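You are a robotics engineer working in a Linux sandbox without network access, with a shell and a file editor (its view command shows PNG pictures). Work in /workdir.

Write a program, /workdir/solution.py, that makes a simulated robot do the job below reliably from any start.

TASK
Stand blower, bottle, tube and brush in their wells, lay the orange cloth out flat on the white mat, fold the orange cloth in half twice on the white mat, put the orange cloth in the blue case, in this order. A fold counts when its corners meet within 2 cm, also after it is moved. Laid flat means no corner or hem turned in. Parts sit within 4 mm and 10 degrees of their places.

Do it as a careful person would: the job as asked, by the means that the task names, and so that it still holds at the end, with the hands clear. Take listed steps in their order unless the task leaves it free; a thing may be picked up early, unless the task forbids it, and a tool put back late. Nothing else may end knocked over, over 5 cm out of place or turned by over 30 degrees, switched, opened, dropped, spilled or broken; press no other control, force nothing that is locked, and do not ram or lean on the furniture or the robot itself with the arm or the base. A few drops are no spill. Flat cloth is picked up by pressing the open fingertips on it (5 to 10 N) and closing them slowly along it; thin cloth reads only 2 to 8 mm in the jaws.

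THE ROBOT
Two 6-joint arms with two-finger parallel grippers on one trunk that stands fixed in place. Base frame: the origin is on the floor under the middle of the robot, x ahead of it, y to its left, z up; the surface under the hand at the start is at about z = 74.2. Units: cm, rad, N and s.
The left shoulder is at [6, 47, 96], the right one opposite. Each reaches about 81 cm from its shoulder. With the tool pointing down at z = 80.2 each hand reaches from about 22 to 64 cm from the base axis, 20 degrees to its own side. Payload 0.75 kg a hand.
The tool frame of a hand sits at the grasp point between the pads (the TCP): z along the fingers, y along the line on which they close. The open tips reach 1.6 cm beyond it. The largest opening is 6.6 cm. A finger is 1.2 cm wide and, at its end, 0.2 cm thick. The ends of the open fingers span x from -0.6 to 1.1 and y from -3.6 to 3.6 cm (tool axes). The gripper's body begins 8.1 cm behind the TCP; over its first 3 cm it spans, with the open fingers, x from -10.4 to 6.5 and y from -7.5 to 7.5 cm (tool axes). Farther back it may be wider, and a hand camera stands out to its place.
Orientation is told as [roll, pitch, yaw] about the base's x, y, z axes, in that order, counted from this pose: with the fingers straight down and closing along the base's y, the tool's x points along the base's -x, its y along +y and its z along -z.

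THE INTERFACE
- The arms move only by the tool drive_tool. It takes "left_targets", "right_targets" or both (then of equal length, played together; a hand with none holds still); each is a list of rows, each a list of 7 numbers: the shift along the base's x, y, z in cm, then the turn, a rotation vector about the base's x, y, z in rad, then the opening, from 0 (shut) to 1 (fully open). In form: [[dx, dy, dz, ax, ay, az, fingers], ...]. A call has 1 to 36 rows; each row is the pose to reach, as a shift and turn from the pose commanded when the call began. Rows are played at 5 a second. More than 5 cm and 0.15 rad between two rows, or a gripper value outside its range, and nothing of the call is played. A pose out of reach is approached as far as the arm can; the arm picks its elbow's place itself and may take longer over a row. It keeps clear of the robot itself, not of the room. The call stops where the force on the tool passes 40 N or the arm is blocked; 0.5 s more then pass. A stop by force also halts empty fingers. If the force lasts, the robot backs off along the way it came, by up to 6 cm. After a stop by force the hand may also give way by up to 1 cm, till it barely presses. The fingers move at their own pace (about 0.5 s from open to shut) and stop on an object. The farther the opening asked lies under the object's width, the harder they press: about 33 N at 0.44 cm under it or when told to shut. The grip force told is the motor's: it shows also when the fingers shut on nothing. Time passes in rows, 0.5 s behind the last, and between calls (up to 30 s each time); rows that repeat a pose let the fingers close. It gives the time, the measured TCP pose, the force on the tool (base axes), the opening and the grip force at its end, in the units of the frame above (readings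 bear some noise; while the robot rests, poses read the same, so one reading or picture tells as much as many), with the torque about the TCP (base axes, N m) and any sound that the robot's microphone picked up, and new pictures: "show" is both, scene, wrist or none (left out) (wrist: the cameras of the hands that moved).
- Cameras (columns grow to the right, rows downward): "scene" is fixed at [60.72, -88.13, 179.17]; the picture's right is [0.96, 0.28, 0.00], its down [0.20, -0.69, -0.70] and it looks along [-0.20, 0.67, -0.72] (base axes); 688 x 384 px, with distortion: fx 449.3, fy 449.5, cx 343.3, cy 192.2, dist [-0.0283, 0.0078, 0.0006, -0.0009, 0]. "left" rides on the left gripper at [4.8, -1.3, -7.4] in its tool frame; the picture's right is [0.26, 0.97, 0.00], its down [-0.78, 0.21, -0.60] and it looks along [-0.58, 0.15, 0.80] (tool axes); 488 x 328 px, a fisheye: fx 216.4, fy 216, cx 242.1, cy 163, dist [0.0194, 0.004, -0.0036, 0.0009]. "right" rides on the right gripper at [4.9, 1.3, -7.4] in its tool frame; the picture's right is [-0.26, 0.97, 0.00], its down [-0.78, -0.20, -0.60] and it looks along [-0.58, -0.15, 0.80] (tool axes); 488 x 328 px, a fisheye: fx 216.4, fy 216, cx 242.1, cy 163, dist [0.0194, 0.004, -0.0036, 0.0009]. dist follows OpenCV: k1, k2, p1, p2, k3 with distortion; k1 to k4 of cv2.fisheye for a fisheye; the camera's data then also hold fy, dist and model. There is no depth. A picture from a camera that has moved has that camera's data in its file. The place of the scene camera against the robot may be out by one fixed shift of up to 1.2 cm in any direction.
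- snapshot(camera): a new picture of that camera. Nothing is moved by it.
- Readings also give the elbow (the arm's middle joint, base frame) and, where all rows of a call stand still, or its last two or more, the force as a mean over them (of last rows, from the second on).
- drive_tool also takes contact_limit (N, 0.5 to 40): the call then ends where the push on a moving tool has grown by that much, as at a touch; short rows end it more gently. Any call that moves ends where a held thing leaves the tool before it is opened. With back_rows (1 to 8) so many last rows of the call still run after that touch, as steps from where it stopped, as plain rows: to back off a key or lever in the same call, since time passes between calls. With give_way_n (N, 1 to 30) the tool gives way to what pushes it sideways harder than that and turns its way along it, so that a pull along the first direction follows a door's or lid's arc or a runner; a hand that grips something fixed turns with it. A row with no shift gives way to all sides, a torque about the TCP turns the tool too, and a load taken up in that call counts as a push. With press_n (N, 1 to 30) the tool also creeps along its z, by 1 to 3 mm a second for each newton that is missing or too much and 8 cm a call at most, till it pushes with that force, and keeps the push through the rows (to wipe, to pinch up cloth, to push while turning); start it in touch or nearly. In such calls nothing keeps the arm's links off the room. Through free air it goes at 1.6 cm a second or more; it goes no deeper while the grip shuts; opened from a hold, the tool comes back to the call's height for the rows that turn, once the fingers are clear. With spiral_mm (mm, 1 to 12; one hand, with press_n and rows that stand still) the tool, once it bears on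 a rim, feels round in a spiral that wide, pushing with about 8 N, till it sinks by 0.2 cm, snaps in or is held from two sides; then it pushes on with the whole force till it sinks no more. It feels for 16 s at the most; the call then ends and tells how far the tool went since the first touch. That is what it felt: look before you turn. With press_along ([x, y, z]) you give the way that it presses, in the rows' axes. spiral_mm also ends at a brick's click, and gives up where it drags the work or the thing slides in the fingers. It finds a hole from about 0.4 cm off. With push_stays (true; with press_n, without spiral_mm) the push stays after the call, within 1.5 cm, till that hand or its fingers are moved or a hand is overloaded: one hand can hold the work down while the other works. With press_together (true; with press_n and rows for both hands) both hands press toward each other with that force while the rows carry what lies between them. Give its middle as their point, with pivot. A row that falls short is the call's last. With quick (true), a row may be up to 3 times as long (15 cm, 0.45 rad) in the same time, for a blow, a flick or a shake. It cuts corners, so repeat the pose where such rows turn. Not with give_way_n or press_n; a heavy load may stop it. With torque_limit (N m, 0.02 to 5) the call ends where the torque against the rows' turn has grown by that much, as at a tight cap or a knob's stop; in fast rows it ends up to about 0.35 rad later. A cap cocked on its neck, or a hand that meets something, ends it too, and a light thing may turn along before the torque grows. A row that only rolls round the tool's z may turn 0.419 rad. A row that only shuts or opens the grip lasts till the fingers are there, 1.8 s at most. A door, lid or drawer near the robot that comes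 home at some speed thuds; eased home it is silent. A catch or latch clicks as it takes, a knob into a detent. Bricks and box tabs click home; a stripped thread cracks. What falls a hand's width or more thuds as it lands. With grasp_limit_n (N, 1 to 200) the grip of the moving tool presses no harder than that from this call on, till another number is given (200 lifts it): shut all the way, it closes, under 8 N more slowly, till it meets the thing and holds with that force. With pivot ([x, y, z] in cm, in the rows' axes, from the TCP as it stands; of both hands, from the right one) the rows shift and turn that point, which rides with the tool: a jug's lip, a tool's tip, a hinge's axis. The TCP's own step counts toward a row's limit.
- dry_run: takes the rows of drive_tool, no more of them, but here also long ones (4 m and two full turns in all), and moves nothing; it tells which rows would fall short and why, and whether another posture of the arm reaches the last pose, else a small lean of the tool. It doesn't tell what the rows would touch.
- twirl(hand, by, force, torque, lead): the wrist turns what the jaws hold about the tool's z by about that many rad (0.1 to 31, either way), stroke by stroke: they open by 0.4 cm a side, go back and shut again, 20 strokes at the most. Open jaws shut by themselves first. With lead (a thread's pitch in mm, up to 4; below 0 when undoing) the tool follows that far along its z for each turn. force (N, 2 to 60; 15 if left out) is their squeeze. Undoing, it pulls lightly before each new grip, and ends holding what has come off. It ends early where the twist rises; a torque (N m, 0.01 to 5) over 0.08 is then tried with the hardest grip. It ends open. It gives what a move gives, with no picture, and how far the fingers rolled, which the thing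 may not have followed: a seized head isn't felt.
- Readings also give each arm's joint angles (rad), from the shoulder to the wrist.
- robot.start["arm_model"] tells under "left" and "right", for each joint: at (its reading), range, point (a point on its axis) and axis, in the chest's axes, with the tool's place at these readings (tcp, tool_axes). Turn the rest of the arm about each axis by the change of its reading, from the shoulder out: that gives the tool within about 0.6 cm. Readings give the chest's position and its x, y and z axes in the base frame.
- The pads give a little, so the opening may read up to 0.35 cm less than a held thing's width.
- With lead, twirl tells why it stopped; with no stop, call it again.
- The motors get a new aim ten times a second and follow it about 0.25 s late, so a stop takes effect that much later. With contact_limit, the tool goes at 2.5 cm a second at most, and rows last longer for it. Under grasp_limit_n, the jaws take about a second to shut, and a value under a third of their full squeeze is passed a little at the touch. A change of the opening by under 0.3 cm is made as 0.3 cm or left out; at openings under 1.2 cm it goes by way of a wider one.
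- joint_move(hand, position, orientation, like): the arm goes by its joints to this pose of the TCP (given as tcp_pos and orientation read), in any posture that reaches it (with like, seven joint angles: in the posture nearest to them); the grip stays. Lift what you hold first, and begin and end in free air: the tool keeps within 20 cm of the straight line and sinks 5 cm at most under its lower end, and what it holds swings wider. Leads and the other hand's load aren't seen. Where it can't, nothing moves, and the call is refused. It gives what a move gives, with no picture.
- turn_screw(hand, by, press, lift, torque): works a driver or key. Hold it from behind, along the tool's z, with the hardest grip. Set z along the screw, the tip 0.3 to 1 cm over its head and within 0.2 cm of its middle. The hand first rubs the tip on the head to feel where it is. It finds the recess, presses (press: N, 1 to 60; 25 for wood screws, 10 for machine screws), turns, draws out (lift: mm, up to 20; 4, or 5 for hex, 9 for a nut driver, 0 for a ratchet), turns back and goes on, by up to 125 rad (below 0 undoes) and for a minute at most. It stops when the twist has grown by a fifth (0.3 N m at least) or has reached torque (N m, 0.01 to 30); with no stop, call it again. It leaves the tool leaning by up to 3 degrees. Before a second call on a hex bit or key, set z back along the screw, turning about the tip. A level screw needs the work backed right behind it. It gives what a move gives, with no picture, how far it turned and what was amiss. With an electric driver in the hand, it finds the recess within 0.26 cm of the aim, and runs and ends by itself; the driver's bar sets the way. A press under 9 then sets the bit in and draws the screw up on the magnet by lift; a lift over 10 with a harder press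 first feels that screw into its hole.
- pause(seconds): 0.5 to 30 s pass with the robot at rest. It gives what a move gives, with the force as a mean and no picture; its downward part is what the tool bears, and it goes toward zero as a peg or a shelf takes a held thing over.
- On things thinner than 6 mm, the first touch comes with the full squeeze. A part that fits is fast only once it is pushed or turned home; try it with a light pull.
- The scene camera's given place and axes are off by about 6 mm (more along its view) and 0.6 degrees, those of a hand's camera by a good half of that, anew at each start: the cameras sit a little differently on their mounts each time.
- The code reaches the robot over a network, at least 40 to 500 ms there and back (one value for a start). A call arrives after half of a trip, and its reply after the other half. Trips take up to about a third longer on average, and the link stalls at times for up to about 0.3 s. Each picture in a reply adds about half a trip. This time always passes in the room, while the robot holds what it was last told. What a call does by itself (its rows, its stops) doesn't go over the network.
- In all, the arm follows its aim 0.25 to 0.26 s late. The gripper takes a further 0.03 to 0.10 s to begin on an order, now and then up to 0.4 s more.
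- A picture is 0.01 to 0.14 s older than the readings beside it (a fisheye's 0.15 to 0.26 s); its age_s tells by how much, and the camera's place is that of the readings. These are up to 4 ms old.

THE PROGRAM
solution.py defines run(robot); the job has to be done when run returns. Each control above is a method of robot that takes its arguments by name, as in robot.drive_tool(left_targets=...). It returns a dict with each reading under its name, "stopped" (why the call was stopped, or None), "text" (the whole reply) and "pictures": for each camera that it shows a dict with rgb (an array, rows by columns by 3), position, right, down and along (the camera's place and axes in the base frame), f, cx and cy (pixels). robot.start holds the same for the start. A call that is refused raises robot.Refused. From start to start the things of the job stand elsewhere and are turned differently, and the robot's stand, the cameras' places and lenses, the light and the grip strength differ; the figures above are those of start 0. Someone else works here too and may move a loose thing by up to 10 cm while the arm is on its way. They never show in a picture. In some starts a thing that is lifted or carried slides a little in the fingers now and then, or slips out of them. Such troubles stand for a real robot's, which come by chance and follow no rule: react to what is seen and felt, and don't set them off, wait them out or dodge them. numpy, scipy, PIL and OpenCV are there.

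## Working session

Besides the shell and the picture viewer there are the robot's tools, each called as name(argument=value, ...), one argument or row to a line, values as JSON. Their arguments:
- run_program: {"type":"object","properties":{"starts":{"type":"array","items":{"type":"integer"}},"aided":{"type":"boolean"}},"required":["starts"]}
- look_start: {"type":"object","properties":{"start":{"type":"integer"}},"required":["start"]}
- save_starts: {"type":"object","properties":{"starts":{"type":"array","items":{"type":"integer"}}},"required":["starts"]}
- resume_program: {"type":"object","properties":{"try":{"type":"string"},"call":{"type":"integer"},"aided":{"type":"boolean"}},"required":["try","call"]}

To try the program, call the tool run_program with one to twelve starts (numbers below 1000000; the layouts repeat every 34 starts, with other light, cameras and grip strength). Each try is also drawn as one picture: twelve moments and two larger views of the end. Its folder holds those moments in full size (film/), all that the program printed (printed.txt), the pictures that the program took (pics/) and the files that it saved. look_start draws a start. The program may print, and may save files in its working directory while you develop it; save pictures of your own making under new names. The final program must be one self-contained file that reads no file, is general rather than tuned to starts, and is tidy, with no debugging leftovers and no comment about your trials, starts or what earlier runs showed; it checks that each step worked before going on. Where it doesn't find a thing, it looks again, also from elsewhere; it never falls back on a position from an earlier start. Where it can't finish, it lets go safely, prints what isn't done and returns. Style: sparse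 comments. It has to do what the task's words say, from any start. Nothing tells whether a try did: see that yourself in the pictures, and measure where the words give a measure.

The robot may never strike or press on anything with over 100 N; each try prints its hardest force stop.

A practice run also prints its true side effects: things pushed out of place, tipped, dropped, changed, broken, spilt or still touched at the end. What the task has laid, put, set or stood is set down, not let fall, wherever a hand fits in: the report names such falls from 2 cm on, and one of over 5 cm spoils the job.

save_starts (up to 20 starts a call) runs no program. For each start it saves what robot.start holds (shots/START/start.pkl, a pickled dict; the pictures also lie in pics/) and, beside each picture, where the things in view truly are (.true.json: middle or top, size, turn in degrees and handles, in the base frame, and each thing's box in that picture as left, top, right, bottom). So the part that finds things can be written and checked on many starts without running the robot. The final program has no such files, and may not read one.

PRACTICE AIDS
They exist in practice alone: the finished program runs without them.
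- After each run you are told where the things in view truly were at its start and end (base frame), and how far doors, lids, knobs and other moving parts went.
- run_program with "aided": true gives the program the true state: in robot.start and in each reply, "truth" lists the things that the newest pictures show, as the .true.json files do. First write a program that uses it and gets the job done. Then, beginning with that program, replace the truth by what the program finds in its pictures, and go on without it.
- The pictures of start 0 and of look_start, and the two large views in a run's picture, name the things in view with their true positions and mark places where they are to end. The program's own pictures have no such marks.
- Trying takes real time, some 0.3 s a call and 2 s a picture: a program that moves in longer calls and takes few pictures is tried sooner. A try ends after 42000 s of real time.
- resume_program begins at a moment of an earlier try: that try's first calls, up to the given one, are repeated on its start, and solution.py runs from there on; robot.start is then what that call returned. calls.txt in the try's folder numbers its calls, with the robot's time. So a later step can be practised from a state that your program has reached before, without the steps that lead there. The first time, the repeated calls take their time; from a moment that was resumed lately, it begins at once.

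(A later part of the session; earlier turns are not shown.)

run_program(
  starts=[0,1,2,3,4,5,6,7,8,9,10,11],
  aided=true,
)

```text
start 0: the program ran to its end; ended at 83 s after 50 calls; force stops 0; side effects: none; picture: runs/025_start0/film.png
truly, at the start (base frame, cm): black air blower middle [65.6, 45.7, 79.4], turned 156.0 degrees; white spray bottle middle [43.7, 34.6, 79.1], turned 158.0 degrees; yellow swab tube middle [55.5, 31.4, 78.2], turned -164.0 degrees; red keyboard brush middle [66.5, 27.3, 78.6], turned -63.0 degrees; orange cloth middle [32.6, 43.6, 76.3], its own corners [[28.3, 41.3, 74.1], [35.9, 35.0, 74.1], [29.0, 40.6, 77.2], [35.3, 56.1, 74.1]], 22% lying open; white mat top [43.5, 6.0, 74.2], turned -90.0 degrees; blue case top [37.0, -27.5, 74.4], turned -90.0 degrees; blue case middle [40.2, -27.5, 75.5], turned -90.0 degrees
truly, at the end (base frame, cm): black air blower middle [65.6, 45.7, 79.4], turned 156.0 degrees; white spray bottle middle [43.7, 34.6, 79.1], turned 158.0 degrees; yellow swab tube middle [55.5, 31.4, 78.2], turned -164.0 degrees; red keyboard brush middle [66.5, 27.3, 78.6], turned -63.0 degrees; orange cloth middle [32.6, 43.6, 76.3], its own corners [[28.3, 41.3, 74.1], [35.9, 35.0, 74.1], [29.0, 40.6, 77.2], [35.3, 56.1, 74.1]], 22% lying open; white mat top [43.5, 6.0, 74.2], turned -90.0 degrees; blue case top [37.0, -27.5, 74.4], turned -90.0 degrees; blue case middle [40.2, -27.5, 75.5], turned -90.0 degrees
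CHECKPOINT cal t 51.7

start 1: the program ran to its end; ended at 85 s after 50 calls; force stops 0; side effects: none; picture: runs/025_start1/film.png
truly, at the start (base frame, cm): black air blower middle [44.8, 33.2, 79.4], turned -48.0 degrees; white spray bottle middle [61.9, 18.7, 79.1], turned 99.0 degrees; yellow swab tube middle [59.5, 29.5, 78.2], turned -56.0 degrees; red keyboard brush middle [47.5, 23.5, 78.6], turned -104.0 degrees; orange cloth middle [27.5, 35.3, 76.0], its own corners [[22.1, 35.2, 74.1], [24.6, 24.2, 75.1], [25.8, 30.3, 82.1], [35.5, 47.2, 74.1]], 26% lying open; white mat top [38.5, 1.0, 74.2], turned -90.0 degrees; blue case top [32.0, -32.5, 74.4], turned -90.0 degrees; blue case middle [35.2, -32.5, 75.5], turned -90.0 degrees
truly, at the end (base frame, cm): black air blower middle [44.8, 33.2, 79.4], turned -48.0 degrees; white spray bottle middle [61.9, 18.7, 79.1], turned 99.0 degrees; yellow swab tube middle [59.5, 29.5, 78.2], turned -56.0 degrees; red keyboard brush middle [47.5, 23.5, 78.6], turned -104.0 degrees; orange cloth middle [27.5, 35.3, 76.0], its own corners [[22.1, 35.2, 74.1], [24.6, 24.2, 75.1], [25.8, 30.3, 82.1], [35.5, 47.2, 74.1]], 26% lying open; white mat top [38.5, 1.0, 74.2], turned -90.0 degrees; blue case top [32.0, -32.5, 74.4], turned -90.0 degrees; blue case middle [35.2, -32.5, 75.5], turned -90.0 degrees
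CHECKPOINT cal t 53.6

start 2: the program ran to its end; ended at 73 s after 50 calls; force stops 0; side effects: none; picture: runs/025_start2/film.png
truly, at the start (base frame, cm): black air blower middle [49.0, 38.4, 79.4], turned 19.0 degrees; white spray bottle middle [58.1, 30.5, 79.1], turned -9.0 degrees; yellow swab tube middle [67.8, 41.6, 78.2], turned 89.0 degrees; red keyboard brush middle [53.5, 25.6, 78.6], turned -78.0 degrees; orange cloth middle [36.6, 37.9, 76.1], its own corners [[31.3, 38.4, 74.1], [38.5, 34.3, 74.1], [30.5, 37.4, 77.1], [36.3, 51.3, 74.2]], 24% lying open; white mat top [48.5, 1.0, 74.2], turned -90.0 degrees; blue case top [42.0, -32.5, 74.4], turned -90.0 degrees; blue case middle [45.3, -32.5, 75.5], turned -90.0 degrees
truly, at the end (base frame, cm): black air blower middle [49.0, 38.4, 79.4], turned 19.0 degrees; white spray bottle middle [58.1, 30.5, 79.1], turned -9.0 degrees; yellow swab tube middle [67.8, 41.6, 78.2], turned 89.0 degrees; red keyboard brush middle [53.5, 25.6, 78.6], turned -78.0 degrees; orange cloth middle [36.6, 37.9, 76.1], its own corners [[31.3, 38.4, 74.1], [38.5, 34.3, 74.1], [30.5, 37.4, 77.1], [36.3, 51.3, 74.2]], 24% lying open; white mat top [48.5, 1.0, 74.2], turned -90.0 degrees; blue case top [42.0, -32.5, 74.4], turned -90.0 degrees; blue case middle [45.3, -32.5, 75.5], turned -90.0 degrees
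CHECKPOINT cal t 46.9

start 3: the program ran to its end; ended at 70 s after 50 calls; force stops 0; side effects: none; picture: runs/025_start3/film.png
truly, at the start (base frame, cm): black air blower middle [65.7, 27.0, 79.4], turned -166.0 degrees; white spray bottle middle [56.9, 35.1, 79.1], turned 154.0 degrees; yellow swab tube middle [44.6, 55.5, 78.2], turned 93.0 degrees; red keyboard brush middle [54.5, 29.1, 78.6], turned -87.0 degrees; orange cloth middle [31.4, 35.8, 75.7], its own corners [[27.6, 35.3, 74.1], [34.2, 29.2, 74.1], [34.2, 30.2, 76.7], [34.9, 48.3, 74.2]], 24% lying open; white mat top [43.5, 6.0, 74.2], turned -90.0 degrees; blue case top [37.0, -27.5, 74.4], turned -90.0 degrees; blue case middle [40.2, -27.5, 75.5], turned -90.0 degrees
truly, at the end (base frame, cm): black air blower middle [65.7, 27.0, 79.4], turned -166.0 degrees; white spray bottle middle [56.9, 35.1, 79.1], turned 154.0 degrees; yellow swab tube middle [44.6, 55.5, 78.2], turned 93.0 degrees; red keyboard brush middle [54.5, 29.1, 78.6], turned -87.0 degrees; orange cloth middle [31.4, 35.8, 75.7], its own corners [[27.6, 35.3, 74.1], [34.2, 29.2, 74.1], [34.2, 30.2, 76.7], [34.9, 48.3, 74.2]], 24% lying open; white mat top [43.5, 6.0, 74.2], turned -90.0 degrees; blue case top [37.0, -27.5, 74.4], turned -90.0 degrees; blue case middle [40.2, -27.5, 75.5], turned -90.0 degrees
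CHECKPOINT cal t 44.9

start 4: the program ran to its end; ended at 66 s after 50 calls; force stops 0; side effects: none; picture: runs/025_start4/film.png
truly, at the start (base frame, cm): black air blower middle [58.8, 35.6, 79.4], turned 15.0 degrees; white spray bottle middle [49.9, 33.5, 79.1], turned 9.0 degrees; yellow swab tube middle [44.8, 40.1, 78.2], turned -30.0 degrees; red keyboard brush middle [44.7, 31.4, 78.6], turned -119.0 degrees; orange cloth middle [32.2, 38.5, 76.4], its own corners [[27.3, 38.0, 74.1], [32.6, 30.0, 74.1], [26.3, 38.6, 79.2], [36.7, 52.0, 74.1]], 22% lying open; white mat top [43.5, 6.0, 74.2], turned -90.0 degrees; blue case top [37.0, -27.5, 74.4], turned -90.0 degrees; blue case middle [40.3, -27.5, 75.5], turned -90.0 degrees
truly, at the end (base frame, cm): black air blower middle [58.8, 35.6, 79.4], turned 15.0 degrees; white spray bottle middle [49.9, 33.5, 79.1], turned 9.0 degrees; yellow swab tube middle [44.8, 40.1, 78.2], turned -30.0 degrees; red keyboard brush middle [44.7, 31.4, 78.6], turned -119.0 degrees; orange cloth middle [32.2, 38.5, 76.4], its own corners [[27.3, 38.0, 74.1], [32.6, 30.0, 74.1], [26.3, 38.6, 79.2], [36.7, 52.0, 74.1]], 22% lying open; white mat top [43.5, 6.0, 74.2], turned -90.0 degrees; blue case top [37.0, -27.5, 74.4], turned -90.0 degrees; blue case middle [40.3, -27.5, 75.5], turned -90.0 degrees
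CHECKPOINT cal t 44.2

start 5: the program ran to its end; ended at 80 s after 50 calls; force stops 0; side effects: none; picture: runs/025_start5/film.png
truly, at the start (base frame, cm): black air blower middle [55.2, 43.6, 79.4], turned 135.0 degrees; white spray bottle middle [69.9, 26.8, 79.1], turned -60.0 degrees; yellow swab tube middle [57.9, 32.6, 78.2], turned -130.0 degrees; red keyboard brush middle [50.6, 28.3, 78.6], turned -66.0 degrees; orange cloth middle [39.5, 38.6, 76.0], its own corners [[35.8, 38.1, 74.1], [41.4, 30.2, 74.1], [33.8, 33.8, 79.6], [42.9, 54.0, 74.3]], 21% lying open; white mat top [48.5, 1.0, 74.2], turned -90.0 degrees; blue case top [42.0, -32.5, 74.4], turned -90.0 degrees; blue case middle [45.3, -32.5, 75.5], turned -90.0 degrees
truly, at the end (base frame, cm): black air blower middle [55.2, 43.6, 79.4], turned 135.0 degrees; white spray bottle middle [69.9, 26.8, 79.1], turned -60.0 degrees; yellow swab tube middle [57.9, 32.6, 78.2], turned -130.0 degrees; red keyboard brush middle [50.6, 28.3, 78.6], turned -66.0 degrees; orange cloth middle [39.5, 38.6, 76.0], its own corners [[35.8, 38.1, 74.1], [41.4, 30.2, 74.1], [33.8, 33.8, 79.6], [42.9, 54.0, 74.3]], 21% lying open; white mat top [48.5, 1.0, 74.2], turned -90.0 degrees; blue case top [42.0, -32.5, 74.4], turned -90.0 degrees; blue case middle [45.3, -32.5, 75.5], turned -90.0 degrees
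CHECKPOINT cal t 51.0

start 6: the program ran to its end; ended at 89 s after 50 calls; force stops 0; side effects: none; picture: runs/025_start6/film.png
truly, at the start (base frame, cm): black air blower middle [63.5, 34.0, 79.4], turned -30.0 degrees; white spray bottle middle [49.1, 32.0, 79.1], turned -36.0 degrees; yellow swab tube middle [64.6, 25.9, 78.2], turned -49.0 degrees; red keyboard brush middle [57.1, 25.7, 78.6], turned -119.0 degrees; orange cloth middle [35.4, 34.2, 76.2], its own corners [[31.5, 34.1, 74.1], [36.0, 26.4, 74.1], [29.7, 33.0, 76.8], [44.0, 45.1, 74.1]], 21% lying open; white mat top [48.5, 1.0, 74.2], turned -90.0 degrees; blue case top [42.0, -32.5, 74.4], turned -90.0 degrees; blue case middle [45.2, -32.5, 75.5], turned -90.0 degrees
truly, at the end (base frame, cm): black air blower middle [63.5, 34.0, 79.4], turned -30.0 degrees; white spray bottle middle [49.1, 32.0, 79.1], turned -36.0 degrees; yellow swab tube middle [64.6, 25.9, 78.2], turned -49.0 degrees; red keyboard brush middle [57.1, 25.7, 78.6], turned -119.0 degrees; orange cloth middle [35.4, 34.2, 76.2], its own corners [[31.5, 34.1, 74.1], [36.0, 26.4, 74.1], [29.7, 33.0, 76.8], [44.0, 45.1, 74.1]], 21% lying open; white mat top [48.5, 1.0, 74.2], turned -90.0 degrees; blue case top [42.0, -32.5, 74.4], turned -90.0 degrees; blue case middle [45.2, -32.5, 75.5], turned -90.0 degrees
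CHECKPOINT cal t 55.3

start 7: the program ran to its end; ended at 70 s after 50 calls; force stops 0; side effects: none; picture: runs/025_start7/film.png
truly, at the start (base frame, cm): black air blower middle [64.9, 31.4, 79.4], turned 55.0 degrees; white spray bottle middle [53.2, 41.0, 79.1], turned -81.0 degrees; yellow swab tube middle [52.4, 34.7, 78.2], turned 155.0 degrees; red keyboard brush middle [63.9, 23.5, 78.6], turned -105.0 degrees; orange cloth middle [36.8, 34.0, 76.3], its own corners [[33.2, 31.9, 74.1], [42.0, 28.0, 74.1], [33.8, 29.3, 75.8], [34.7, 48.0, 74.1]], 20% lying open; white mat top [48.5, 1.0, 74.2], turned -90.0 degrees; blue case top [42.0, -32.5, 74.4], turned -90.0 degrees; blue case middle [45.3, -32.5, 75.5], turned -90.0 degrees
truly, at the end (base frame, cm): black air blower middle [64.9, 31.4, 79.4], turned 55.0 degrees; white spray bottle middle [53.2, 41.0, 79.1], turned -81.0 degrees; yellow swab tube middle [52.4, 34.7, 78.2], turned 155.0 degrees; red keyboard brush middle [63.9, 23.5, 78.6], turned -105.0 degrees; orange cloth middle [36.8, 34.0, 76.3], its own corners [[33.2, 31.9, 74.1], [42.0, 28.0, 74.1], [33.8, 29.3, 75.8], [34.7, 48.0, 74.1]], 20% lying open; white mat top [48.5, 1.0, 74.2], turned -90.0 degrees; blue case top [42.0, -32.5, 74.4], turned -90.0 degrees; blue case middle [45.3, -32.5, 75.5], turned -90.0 degrees
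CHECKPOINT cal t 45.1

start 8: the program ran to its end; ended at 88 s after 50 calls; force stops 0; side effects: none; picture: runs/025_start8/film.png
truly, at the start (base frame, cm): black air blower middle [67.6, 28.7, 79.4], turned 131.0 degrees; white spray bottle middle [64.6, 47.8, 79.1], turned -101.0 degrees; yellow swab tube middle [46.2, 27.8, 78.2], turned -69.0 degrees; red keyboard brush middle [51.1, 28.2, 78.6], turned -107.0 degrees; orange cloth middle [33.9, 39.9, 76.3], its own corners [[30.4, 37.3, 74.1], [38.2, 29.9, 74.1], [37.1, 31.6, 80.7], [34.5, 53.1, 74.3]], 24% lying open; white mat top [48.5, 1.0, 74.2], turned -90.0 degrees; blue case top [42.0, -32.5, 74.4], turned -90.0 degrees
truly, at the end (base frame, cm): black air blower middle [67.6, 28.7, 79.4], turned 131.0 degrees; white spray bottle middle [64.6, 47.8, 79.1], turned -101.0 degrees; yellow swab tube middle [46.2, 27.8, 78.2], turned -69.0 degrees; red keyboard brush middle [51.1, 28.2, 78.6], turned -107.0 degrees; orange cloth middle [33.9, 39.9, 76.3], its own corners [[30.4, 37.3, 74.1], [38.2, 29.9, 74.1], [37.1, 31.6, 80.7], [34.5, 53.1, 74.3]], 24% lying open; white mat top [48.5, 1.0, 74.2], turned -90.0 degrees; blue case top [42.0, -32.5, 74.4], turned -90.0 degrees; blue case middle [45.3, -32.5, 75.5], turned -90.0 degrees
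CHECKPOINT cal t 54.3

start 9: the program ran to its end; ended at 84 s after 50 calls; force stops 0; side effects: none; picture: runs/025_start9/film.png
truly, at the start (base frame, cm): black air blower middle [73.4, 34.9, 79.4], turned -119.0 degrees; white spray bottle middle [65.8, 33.4, 79.1], turned -158.0 degrees; yellow swab tube middle [54.4, 34.3, 78.2], turned 53.0 degrees; red keyboard brush middle [60.9, 26.7, 78.6], turned -108.0 degrees; orange cloth middle [39.5, 37.3, 75.9], its own corners [[36.7, 34.4, 74.1], [45.0, 31.1, 74.1], [37.3, 32.0, 74.7], [36.1, 50.3, 74.2]], 21% lying open; white mat top [53.5, 1.0, 74.2], turned -90.0 degrees; blue case top [47.0, -32.5, 74.4], turned -90.0 degrees
truly, at the end (base frame, cm): black air blower middle [73.4, 34.9, 79.4], turned -119.0 degrees; white spray bottle middle [65.8, 33.4, 79.1], turned -158.0 degrees; yellow swab tube middle [54.4, 34.3, 78.2], turned 53.0 degrees; red keyboard brush middle [60.9, 26.7, 78.6], turned -108.0 degrees; orange cloth middle [39.5, 37.3, 75.9], its own corners [[36.7, 34.4, 74.1], [45.0, 31.1, 74.1], [37.3, 32.0, 74.7], [36.1, 50.3, 74.2]], 21% lying open; white mat top [53.5, 1.0, 74.2], turned -90.0 degrees; blue case top [47.0, -32.5, 74.4], turned -90.0 degrees; blue case middle [50.3, -32.5, 75.5], turned -90.0 degrees
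CHECKPOINT cal t 52.5

start 10: the program ran to its end; ended at 86 s after 50 calls; force stops 0; side effects: none; picture: runs/025_start10/film.png
truly, at the start (base frame, cm): black air blower middle [55.4, 32.6, 79.4], turned 137.0 degrees; white spray bottle middle [56.9, 50.2, 79.1], turned 174.0 degrees; yellow swab tube middle [59.0, 44.4, 78.2], turned -40.0 degrees; red keyboard brush middle [51.6, 25.9, 78.6], turned -113.0 degrees; orange cloth middle [39.0, 39.9, 76.7], its own corners [[35.0, 37.1, 74.1], [42.5, 32.9, 74.7], [34.0, 35.6, 77.4], [43.5, 51.6, 74.1]], 19% lying open; white mat top [48.5, 1.0, 74.2], turned -90.0 degrees; blue case top [42.0, -32.5, 74.4], turned -90.0 degrees; blue case middle [45.2, -32.5, 75.5], turned -90.0 degrees
truly, at the end (base frame, cm): black air blower middle [55.4, 32.6, 79.4], turned 137.0 degrees; white spray bottle middle [56.9, 50.2, 79.1], turned 174.0 degrees; yellow swab tube middle [59.0, 44.4, 78.2], turned -40.0 degrees; red keyboard brush middle [51.6, 25.9, 78.6], turned -113.0 degrees; orange cloth middle [39.0, 39.9, 76.7], its own corners [[35.0, 37.1, 74.1], [42.5, 32.9, 74.7], [34.0, 35.6, 77.4], [43.5, 51.6, 74.1]], 19% lying open; white mat top [48.5, 1.0, 74.2], turned -90.0 degrees; blue case top [42.0, -32.5, 74.4], turned -90.0 degrees; blue case middle [45.2, -32.5, 75.5], turned -90.0 degrees
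CHECKPOINT cal t 53.8

start 11: the program ran to its end; ended at 97 s after 50 calls; force stops 0; side effects: none; picture: runs/025_start11/film.png
truly, at the start (base frame, cm): black air blower middle [50.8, 37.4, 79.4], turned 82.0 degrees; white spray bottle middle [41.2, 37.7, 79.1], turned -117.0 degrees; yellow swab tube middle [63.8, 16.2, 78.2], turned 152.0 degrees; red keyboard brush middle [37.5, 31.1, 78.6], turned -117.0 degrees; orange cloth middle [25.6, 38.3, 76.0], its own corners [[20.0, 36.7, 74.2], [24.9, 27.9, 74.1], [21.6, 40.1, 76.6], [26.2, 51.6, 74.1]], 22% lying open; white mat top [38.5, 6.0, 74.2], turned -90.0 degrees; blue case top [32.0, -27.5, 74.4], turned -90.0 degrees; blue case middle [35.2, -27.5, 75.5], turned -90.0 degrees
truly, at the end (base frame, cm): black air blower middle [50.8, 37.4, 79.4], turned 82.0 degrees; white spray bottle middle [41.2, 37.7, 79.1], turned -117.0 degrees; yellow swab tube middle [63.8, 16.2, 78.2], turned 152.0 degrees; red keyboard brush middle [37.5, 31.1, 78.6], turned -117.0 degrees; orange cloth middle [25.6, 38.3, 76.0], its own corners [[20.0, 36.7, 74.2], [24.9, 27.9, 74.1], [21.6, 40.1, 76.6], [26.2, 51.6, 74.1]], 22% lying open; white mat top [38.5, 6.0, 74.2], turned -90.0 degrees; blue case top [32.0, -27.5, 74.4], turned -90.0 degrees; blue case middle [35.2, -27.5, 75.5], turned -90.0 degrees
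CHECKPOINT cal t 59.8
```

```bash
cd /workdir; cat > t.py <<'E'
exec(open('lib.py').read())
spec={'blower':[('black',3.3,2.0),('orange',7.2,.6)],'bottle':[('white',1.5,1.75),('teal',4.4,1.75),('white2',6.5,1.75)],'tube':[('yellow',4,1.25),('white3',7.8,1.3)],'brush':[('red',3,.75),('steel',6.5,.7),('black2',8.3,.7)]}
ims=[];out={}
for s in range(12):
    V=load(f'runs/025_start{s}/views'); c=restore(Cell,None,f'runs/025_start{s}/cal')
    lv=np.median(np.concatenate([sample(v.rgb.astype(np.float32),v.project(c.mat.centre+.8*(c.mat.edge-c.mat.centre))).mean(-1) for v in V['cal_left']]).clip(0,255)[lambda:0] if 0 else [np.nanpercentile(sample(v.rgb.astype(np.float32),v.project(c.mat.centre+.8*(c.mat.edge-c.mat.centre))).mean(-1),80) for v in V['cal_left']])
    for n,parts in spec.items():
        v=V[n]; t=next(x for k,x in v.truth.items() if n in k); f=at_height(t['centre'],74)
        for name,h,r in parts:
            out.setdefault(name,[]).append(np.r_[sample(v.colours(),v.project([f+h*UP+r*unit((v.p-f)*[1,1,0])]))[0],lv])
    v=V['l0']; out.setdefault('green',[]).append(np.r_[sample(v.colours(),v.project([c.mat.point(20,45)]))[0],lv])
    v=V['heap']; out.setdefault('cloth',[]).append(np.r_[sample(v.colours(),v.project([v.truth['orange cloth']['centre']]))[0],lv])
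    v=V['r1']; out.setdefault('blue',[]).append(np.r_[sample(v.colours(),v.project([c.mat.point(-2,-33)]))[0],lv]); out.setdefault('foam',[]).append(np.r_[sample(v.colours(),v.project([c.mat.point(6,-33,2.4)]))[0],lv])
    v=V['heap']; g=Grid(v.truth['orange cloth']['centre'],(14,19),.1); ims.append(g.draw(v,v.colours(.3),74.5))
    im=ims[-1]=np.ascontiguousarray(np.nan_to_num(ims[-1]))
    for k,o in enumerate(v.truth['orange cloth']['own_corners']):
        p=g.cell(v.on_plane(v.project(o),74.5)).astype(int)[::-1]; cv2.circle(im,tuple(map(int,p)),4,(0,0,255),1); cv2.putText(im,str(k),tuple(map(int,p+5)),0,.5,(0,0,255))
    print(s,c.mat.centre,c.left.white,c.right.white,c.scene_white,round(lv))
for k,a in out.items():
    a=np.array(a); rgb=a[:,:3]; ch=rgb/rgb.sum(1,keepdims=True)
    print(k,np.nanmedian(rgb,0).round(),'chroma',np.nanmedian(ch,0),np.nanstd(ch,0).round(3),'level',np.nanpercentile(rgb.mean(1),[0,50,100]).round(),np.nanpercentile(rgb.mean(1)/a[:,3],[0,50,100]))
sheet(ims,'v/a.png',4)
E
python3 t.py 2>&1 | grep -v Warn
```

```text
0 [43.4   6.21 74.2 ] [0.98 1.01 1.01] [0.96 1.01 1.03] [0.99 1.01 1.  ] 196
1 [38.74  0.9  74.2 ] [1. 1. 1.] [0.95 1.01 1.04] [0.97 1.   1.03] 242
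2 [49.71  0.78 74.2 ] [0.98 1.   1.02] [0.99 1.   1.01] [0.97 1.   1.04] 243
3 [43.23  5.82 74.2 ] [0.98 1.01 1.01] [0.99 1.   1.01] [0.96 1.01 1.03] 243
4 [43.23  5.84 74.2 ] [1.   1.01 0.99] [1.   1.02 0.99] [0.97 1.02 1.02] 207
5 [49.52  1.   74.2 ] [0.97 1.01 1.02] [1.   1.01 0.99] [0.97 1.01 1.02] 226
6 [47.66  0.81 74.2 ] [0.93 1.03 1.04] [1. 1. 1.] [1.03 1.01 0.96] 246
7 [47.48  1.23 74.2 ] [1.04 0.99 0.97] [1. 1. 1.] [1.02 1.   0.98] 236
8 [48.83  1.21 74.2 ] [1.03 1.01 0.97] [1.   1.01 0.99] [1.04 1.   0.95] 222
9 [52.7  1.5 74.2] [0.92 1.02 1.06] [0.97 1.01 1.02] [0.96 1.01 1.03] 224
10 [48.33  0.89 74.2 ] [1.01 1.   0.99] [1.01 1.01 0.99] [1.04 1.   0.96] 251
11 [38.76  5.8  74.2 ] [0.96 1.01 1.03] [0.96 1.   1.04] [0.93 1.01 1.06] 226
black [26. 26. 25.] chroma [0.33 0.34 0.33] [0.01 0.01 0.01] level [20. 26. 66.] [0.08 0.11 0.27]
orange [139.  70.  27.] chroma [0.59 0.3  0.12] [0.1  0.01 0.08] level [ 27.  78. 106.] [0.11 0.33 0.48]
white [ 91. 102.  96.] chroma [0.32 0.35 0.34] [0.07 0.04 0.03] level [ 63.  95. 181.] [0.26 0.44 0.72]
teal [40. 98. 94.] chroma [0.18 0.42 0.4 ] [0.08 0.05 0.04] level [ 50.  84. 164.] [0.25 0.36 0.7 ]
white2 [158. 165. 166.] chroma [0.33 0.33 0.34] [0.06 0.03 0.03] level [ 72. 163. 219.] [0.29 0.69 0.89]
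yellow [137. 115.  29.] chroma [0.49 0.41 0.1 ] [0.02 0.   0.02] level [ 69.  94. 123.] [0.29 0.4  0.5 ]
white3 [142. 139. 136.] chroma [0.33 0.33 0.33] [0.06 0.03 0.09] level [ 92. 137. 227.] [0.38 0.64 0.92]
red [92. 39. 30.] chroma [0.57 0.24 0.19] [0.07 0.04 0.03] level [48. 54. 75.] [0.2  0.24 0.31]
steel [67. 54. 42.] chroma [0.32 0.37 0.3 ] [0.12 0.06 0.06] level [24. 63. 77.] [0.1  0.27 0.39]
black2 [21. 25. 22.] chroma [0.32 0.36 0.31] [0.02 0.02 0.02] level [19. 22. 75.] [0.08 0.1  0.31]
green [ 82. 116.  95.] chroma [0.28 0.39 0.32] [0.01 0.01 0.  ] level [ 81.  97. 225.] [0.4  0.43 0.9 ]
cloth [186. 102.  47.] chroma [0.56 0.3  0.14] [0.02 0.   0.02] level [ 90. 112. 148.] [0.38 0.48 0.6 ]
blue [ 91. 120. 162.] chroma [0.24 0.32 0.44] [0.   0.   0.01] level [100. 124. 147.] [0.4  0.53 0.65]
foam [51. 53. 56.] chroma [0.32 0.33 0.35] [0. 0. 0.] level [43. 53. 58.] [0.17 0.23 0.27]
```

View /workdir/v/a.png

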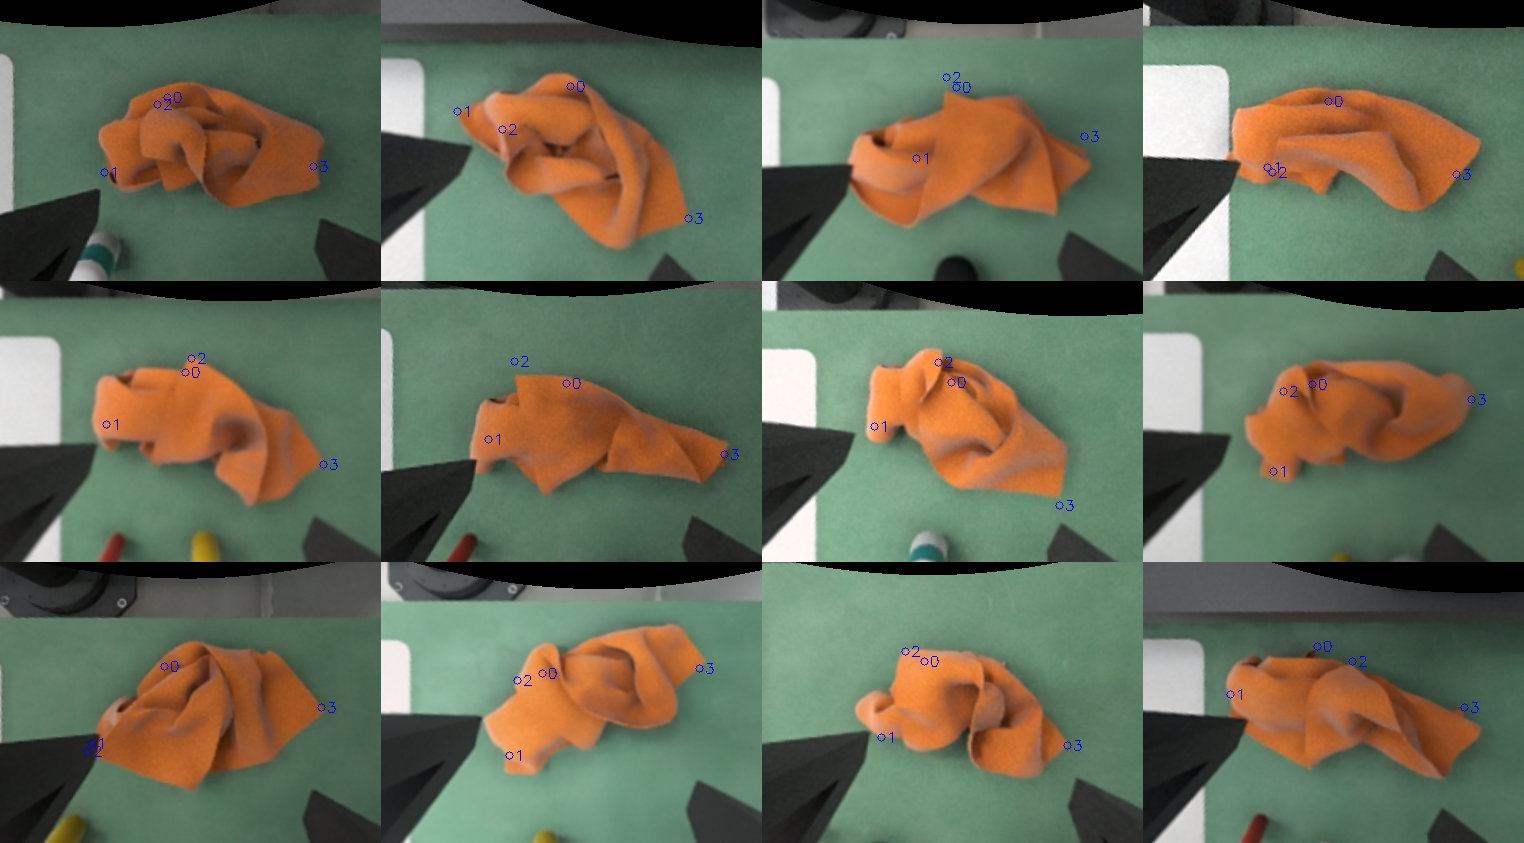

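```bash
cd /workdir; python3 - <<'E'
s=open('src/a_core.py').read()
s=s.replace('''# ---------------------------------------------------------------- cameras

''','''# ---------------------------------------------------------------- cameras

BLACK, WHITE, GREEN, TEAL, YELLOW, ORANGE, RED, BLUE = range(8)
PALETTE = np.array([(32, 32, 32), (130, 130, 130), (82, 116, 95), (35, 105, 102),
                    (137, 115, 29), (165, 88, 38), (100, 38, 32), (70, 105, 155)], np.float32)


def likeness(rgb):
    """How much each pixel is of each colour of the palette."""
    def tint(colour):
        level = colour.mean(-1, keepdims=True)
        return np.concatenate([(colour - level) / (3 * level + 12), 0.08 * np.log(np.clip(level, 32, 130))], -1)

    tints = tint(PALETTE)
    score = (tint(rgb) @ tints.T - 0.5 * norm(tints) ** 2) / 0.03**2
    score = np.exp(score - score.max(-1, keepdims=True))
    return score / score.sum(-1, keepdims=True)


''')
s=s.replace('''        return uv, normal, steps, uv[:, None] + normal[:, None] * steps[None, :, None]

''','''        return uv, normal, steps, uv[:, None] + normal[:, None] * steps[None, :, None]

    def edges(self, points, outward, colours, reach):
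        """Looks near these points for where their colours end; gives which were found, the pixels and normals."""
        uv, normal, steps, strips = self.across(points, np.cross(outward, points - self.p), reach + 2)
        rgb = sample(self.colours(0.5), strips)
        like = likeness(rgb)[np.arange(len(points)), :, colours]
        change = norm(rgb[:, 6:-2] - rgb[:, 2:-6])
        ends = like[:, :-8] - like[:, 8:] > 0.5
        j, height = peak(change, np.where(ends, np.minimum(change, 40) + 0.1 * change - np.abs(steps[4:-4]), 0))
        return height > 4, uv + normal * (steps[4] + 0.5 * j)[:, None], normal

''')
s=s.replace('''    def local(self, points):
        return (at_height(points, MAT_Z) - self.centre) @ self.R[:, :2]
''','''    def local(self, points):
        return (at_height(points, MAT_Z) - self.centre) @ self.R[:, :2]

    def ground(self, points):
        return np.where(np.abs(self.local(points)).max(-1) < MAT_HALF, MAT_Z, TABLE_Z)

    def on_table(self, points, margin=0.0):
        x, y = np.moveaxis(self.local(points), -1, 0)
        return (x > NEAR_EDGE + margin) & (x < FAR_WALL - margin) & (np.abs(y) < SIDE_WALL - margin)
''')
s=s.replace('''MAT_HALF = 19.5
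''','''MAT_HALF = 19.5
NEAR_EDGE, FAR_WALL, SIDE_WALL = -23.5, 31.5, 61.5  # the table's bounds, from the middle of the mat
''')
open('src/a_core.py','w').write(s)
E
cat > src/c_things.py <<'E'


# ---------------------------------------------------------------- the items and the case

def axes_about(axis):
    x = unit(np.cross(axis, [0.6, 0.8, 0.01] if abs(axis[2]) > 0.7 else UP))
    return np.array([x, np.cross(axis, x), axis]).T


class Item:
    """A round thing, told by its coloured parts with their radii at some heights. The first part named is its mark."""

    def __init__(self, name, parts, hold, squeeze):
        self.name, self.hold, self.squeeze = name, hold, squeeze
        self.mark = parts[0][0], np.mean([h for h, _ in parts[0][1]])
        self.parts = sorted(parts, key=lambda part: part[1][0][0])
        self.heights, self.radii = np.vstack([outline for _, outline in self.parts]).T
        self.top, self.width = self.heights[-1], 2 * self.radii.max()
        self.foot, self.axis = None, UP

    @property
    def upright(self):
        return self.axis[2] > 0.9

    def radius(self, h):
        return np.interp(h, self.heights, self.radii, left=-1, right=-1)

    def colour(self, h):
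        index = np.searchsorted([outline[-1][0] for _, outline in self.parts[:-1]], h)
        return np.array([colour for colour, _ in self.parts])[index]

    def spheres(self):
        h = np.linspace(0.5, self.top - 0.4, 11)
        return np.c_[self.foot + np.outer(h, self.axis), self.radius(h)]

    def shown(self, points, eye):
        """The colour that the eye meets towards each point, -1 where it misses; in the item's own axes."""
        march = points[:, None] + unit(points - eye)[:, None] * np.arange(-9, 6, 0.06)[:, None]
        inside = norm(march[..., :2]) < self.radius(march[..., 2])
        return np.where(inside.any(1), self.colour(march[np.arange(len(points)), inside.argmax(1), 2]), -1)

    def outline(self, eye):
        """Points where a colour ends as the eye sees it, the way out of that colour, and the colour."""
        h = np.tile(np.arange(0.15, self.top - 0.1, 0.3), 2)
        r, slope = self.radius(h), (self.radius(h + 0.04) - self.radius(h - 0.04)) / 0.08
        cosine = (r + slope * (eye[2] - h)) / norm(eye[:2])
        angle = bearing(eye) + np.repeat([1, -1], len(h) // 2) * np.arccos(np.clip(cosine, -1, 1))
        radial = np.c_[np.cos(angle), np.sin(angle), 0 * h]
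        points, outward = [r[:, None] * radial + np.outer(h, UP)], [unit(radial - np.outer(slope, UP))]
        for h, r in {knot for _, outline in self.parts for knot in (outline[0], outline[-1])}:
            angle = np.arange(0, 2 * np.pi, 0.3 / r)
            radial = np.c_[np.cos(angle), np.sin(angle), 0 * angle]
            ring = r * radial + h * UP
            out = unit(np.cross(np.cross(UP, radial), ring - eye))
            points, outward = points + [ring, ring], outward + [out, -out]
        points, outward = np.vstack(points), np.vstack(outward)
        inner, outer = self.shown(points - 0.06 * outward, eye), self.shown(points + 0.06 * outward, eye)
        keep = (inner >= 0) & (inner != outer) & ((inner != WHITE) | (outer < 0))
        return points[keep], outward[keep], inner[keep]

    def guess(self, view, mat, axes):
        """The foot and axis at which the picture's colours suit the item best, or None."""
        like = np.nan_to_num(likeness(view.colours()))
        colour, height = self.mark
        rise = height if axes[0][2] > 0.9 else self.width / 2
        marks = view.on_plane(np.argwhere(like[..., colour] > 0.6)[:, ::-1], TABLE_Z + 0.1 + rise)
        marks = marks[mat.on_table(marks)]
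        if len(marks) < 6:
            return None
        marks = marks[np.unique(np.round(marks / 0.3), axis=0, return_index=True)[1]]
        best = (0.3, None)
        for axis in axes:
            feet, scores = marks - height * axis, []
            side = unit(np.cross(axis, marks - view.p))[:, None]
            for colour, outline in self.parts:
                h = np.linspace(outline[0][0], outline[-1][0], 6)[1:-1]
                middle, r = feet[:, None] + np.outer(h, axis), self.radius(h)[:, None]
                inner, *flanks = (np.nan_to_num(sample(like[..., colour], view.project(middle + shift))).mean(1)
                                  for shift in (r * np.cross(axis, side), (r + 0.6) * side, -(r + 0.6) * side))
                if colour != WHITE:
                    scores.append(inner * (1 - 0.45 * np.sum(flanks, 0)) + 0.05)
            score = np.exp(np.log(scores).mean(0))
            if score.max() > best[0]:
                best = score.max(), (feet[score.argmax()], axis)
        return best[1]

    def match(self, views, foot, axis, freedom, reaches=(7, 3, 1.5)):
        """Fits the outline within the freedom given as rows of (shift, turn); gives the share found, foot and axis."""
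        axes, pivot = axes_about(axis), foot + self.hold * axis

        def pose(x):
            step = x @ freedom
            R = rot(step[3:]) @ axes
            return pivot + step[:3] - self.hold * R[:, 2], R

        def misses(x):
            p, R = pose(x)
            return [((view.project(p + points @ R.T) - pixels) * normal).sum(1) for view, points, pixels, normal, _ in found]

        x = np.zeros(len(freedom))
        for reach in reaches:
            (p, R), found = pose(x), []
            for view in views:
                points, outward, colours = self.outline((view.p - p) @ R)
                seen, pixels, normal = view.edges(p + points @ R.T, outward @ R.T, colours, reach)
                found.append((view, points[seen], pixels[seen], normal[seen], (colours[seen] != WHITE) / np.sum(colours != WHITE)))
            x = optimize.least_squares(lambda x: np.concatenate(misses(x) + [0.5 * x]), x, loss="cauchy", f_scale=reach / 4).x
        p, R = pose(x)
        return max(part[-1] @ (np.abs(miss) < 1) for part, miss in zip(found, misses(x))), p, R[:, 2]

    def find(self, views, mat, lying=False):
        """Looks for the item all over the pictures and keeps its place if it is made out."""
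        axes = [heading(a) for a in np.arange(0, 2 * np.pi, 0.13)] if lying else [UP]
        freedom = np.diag([2, 2, 0.2, 0.05, 0.05, 0.3]) if lying else 2 * np.eye(6)[:2]
        best = (0.4, None)
        for view in views:
            guess = self.guess(view, mat, axes)
            if guess:
                foot, axis = guess
                foot = at_height(foot, mat.ground(foot) + lying * self.width / 2)
                share, *place = self.match([view], foot, axis, freedom)
                if share > best[0]:
                    best = share, place
        self.share = best[0]
        if best[1]:
            self.foot, self.axis = best[1]
        return bool(best[1])


def kit():
    return [
        Item("blower", [(ORANGE, [(6.5, 0.85), (7.2, 0.8), (7.6, 0.45), (10.8, 0.2)]),
                        (BLACK, [(0, 1.3), (0.8, 1.75), (2, 2.12), (3.2, 2.22), (4.4, 2.05), (5.5, 1.6), (6.5, 0.85)])], 3.6, 10),
        Item("bottle", [(TEAL, [(3, 1.75), (5.8, 1.75)]), (WHITE, [(0, 1.75), (3, 1.75)]),
                        (WHITE, [(5.8, 1.75), (6.9, 1.75), (7.5, 1.4), (7.85, 0.9)]), (TEAL, [(7.85, 0.9), (9, 0.9)]),
                        (WHITE, [(9, 0.72), (10.2, 0.72)])], 5.4, 15),
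        Item("tube", [(YELLOW, [(0, 1.25), (7.2, 1.25)]), (WHITE, [(7.2, 1.3), (8.4, 1.3)])], 5.4, 12),
        Item("brush", [(RED, [(0, 0.75), (5.9, 0.75)]), (WHITE, [(5.9, 0.68), (7.1, 0.65)]),
                       (BLACK, [(7.1, 0.6), (9.2, 0.82)])], 4.9, 12),
    ]
E
./build.sh e12.py; cat > t.py <<'E'
exec(open('lib.py').read())
import json
for s in range(12):
    V=load(f'runs/025_start{s}/views'); c=restore(Cell,None,f'runs/025_start{s}/cal')
    off=c.mat.centre-V['l0'].truth['white mat top']['top']; out=f'{s:2}'
    for it in kit():
        out+=f' | {it.name}'
        for k in ('l0','l1','l2',it.name):
            v=V[k]; t=next(x for k,x in v.truth.items() if it.name in k); f=at_height(t['centre']+off,74)
            ok=it.find([v],c.mat); out+=f' {it.share:.2f}/{norm(it.foot-f):.2f}' if ok else '    --    '
    print(out)
E
time python3 t.py 2>&1 | grep -v Warn
```

```text
 0 | blower 0.48/0.63 0.47/0.57 0.46/0.05    --     | bottle    --        --        --        --     | tube 0.57/0.08 0.68/0.05    --     0.61/0.06 | brush 0.61/0.21 0.71/0.04    --     0.57/0.13
 1 | blower 0.46/0.54 0.43/0.61    --     0.57/0.10 | bottle    --     0.51/0.09    --        --     | tube 0.49/0.29    --     0.57/0.13 0.55/0.06 | brush 0.57/0.06 0.55/0.03    --     0.54/0.04
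 2 | blower 0.48/0.13 0.47/0.09    --     0.41/0.16 | bottle    --        --        --        --     | tube 0.49/0.26 0.53/0.31    --     0.55/0.11 | brush 0.63/0.16 0.62/0.11 0.54/0.17    --    
 3 | blower 0.52/0.30 0.43/0.25    --     0.61/0.21 | bottle 0.60/0.08    --        --        --     | tube 0.52/0.14 0.52/0.10 0.52/0.13 0.55/0.15 | brush 0.46/0.15 0.64/0.17    --     0.45/0.14
 4 | blower 0.41/0.34 0.45/0.20    --        --     | bottle    --        --        --        --     | tube 0.56/0.13 0.46/0.11 0.44/0.06 0.42/0.09 | brush 0.51/0.06 0.56/0.07 0.62/0.08 0.43/0.17
 5 | blower 0.52/0.58    --     0.73/0.19 0.52/0.16 | bottle 0.53/0.06 0.63/0.05 0.45/0.04    --     | tube 0.52/0.09 0.45/0.03    --     0.57/0.08 | brush 0.66/0.09 0.63/0.01 0.63/0.12 0.51/0.06
 6 | blower    --     0.41/0.14 0.49/0.09 0.49/0.10 | bottle    --        --        --        --     | tube 0.52/0.22 0.40/0.06    --     0.63/0.07 | brush 0.50/0.26 0.58/0.11    --     0.50/0.11
 7 | blower    --        --        --        --     | bottle    --        --        --        --     | tube 0.49/0.08 0.43/0.19    --     0.51/0.07 | brush 0.49/0.02 0.50/0.05    --        --    
 8 | blower 0.43/0.13 0.40/0.77    --     0.60/0.10 | bottle    --        --        --        --     | tube 0.66/0.09 0.45/0.04 0.46/0.08 0.55/0.07 | brush 0.70/0.08 0.62/0.04 0.68/0.13 0.58/0.07
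 9 | blower    --        --     0.42/0.08 0.52/0.12 | bottle    --        --        --        --     | tube 0.63/0.08 0.62/0.07    --     0.58/0.05 | brush 0.47/0.05 0.64/0.06    --     0.41/0.04
10 | blower 0.47/0.69 0.54/0.64    --     0.50/0.06 | bottle    --        --        --        --     | tube    --        --     0.58/0.10    --     | brush 0.68/0.10 0.58/0.07 0.68/0.13 0.50/0.10
11 | blower 0.49/0.05 0.53/0.76    --        --     | bottle    --        --        --        --     | tube    --        --        --     0.48/0.06 | brush 0.66/0.05 0.65/0.03 0.56/0.03 0.49/0.11
real	0m10.309s
user	0m9.677s
sys	0m0.746s
```

```bash
cd /workdir; cat > t2.py <<'E'
exec(open('lib.py').read())
ims=[]
for s,k in ((3,None),(7,None),(10,'l0')):
    V=load(f'runs/025_start{s}/views'); c=restore(Cell,None,f'runs/025_start{s}/cal')
    off=c.mat.centre-V['l0'].truth['white mat top']['top']
    for it in kit():
        v=V[k or it.name]; t=next(x for k,x in v.truth.items() if it.name in k); f=at_height(t['centre']+off,74)
        P,O,C=it.outline(v.p-f); ok,px,n=v.edges(P+f,O,C,3); uv=v.project(P+f)
        m=uv.mean(0).astype(int); h=38 if not k else 25; S=190/h
        im=cv2.warpAffine(v.rgb,np.array([[S,0,-S*(m[0]-h)],[0,S,-S*(m[1]-h)]],float),(380,380),flags=cv2.INTER_CUBIC)
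        for u,o,p in zip(uv,ok,px):
            cv2.circle(im,tuple(map(int,(u-m+h)*S)),1,(0,0,255) if o else (255,0,0),-1)
            if o: cv2.circle(im,tuple(map(int,(p-m+h)*S)),1,(255,255,0),-1)
        ims.append(im)
sheet(ims,'v/a.png',4)
E
python3 t2.py 2>&1 | grep -v Warn
```

```text
(no output)
```

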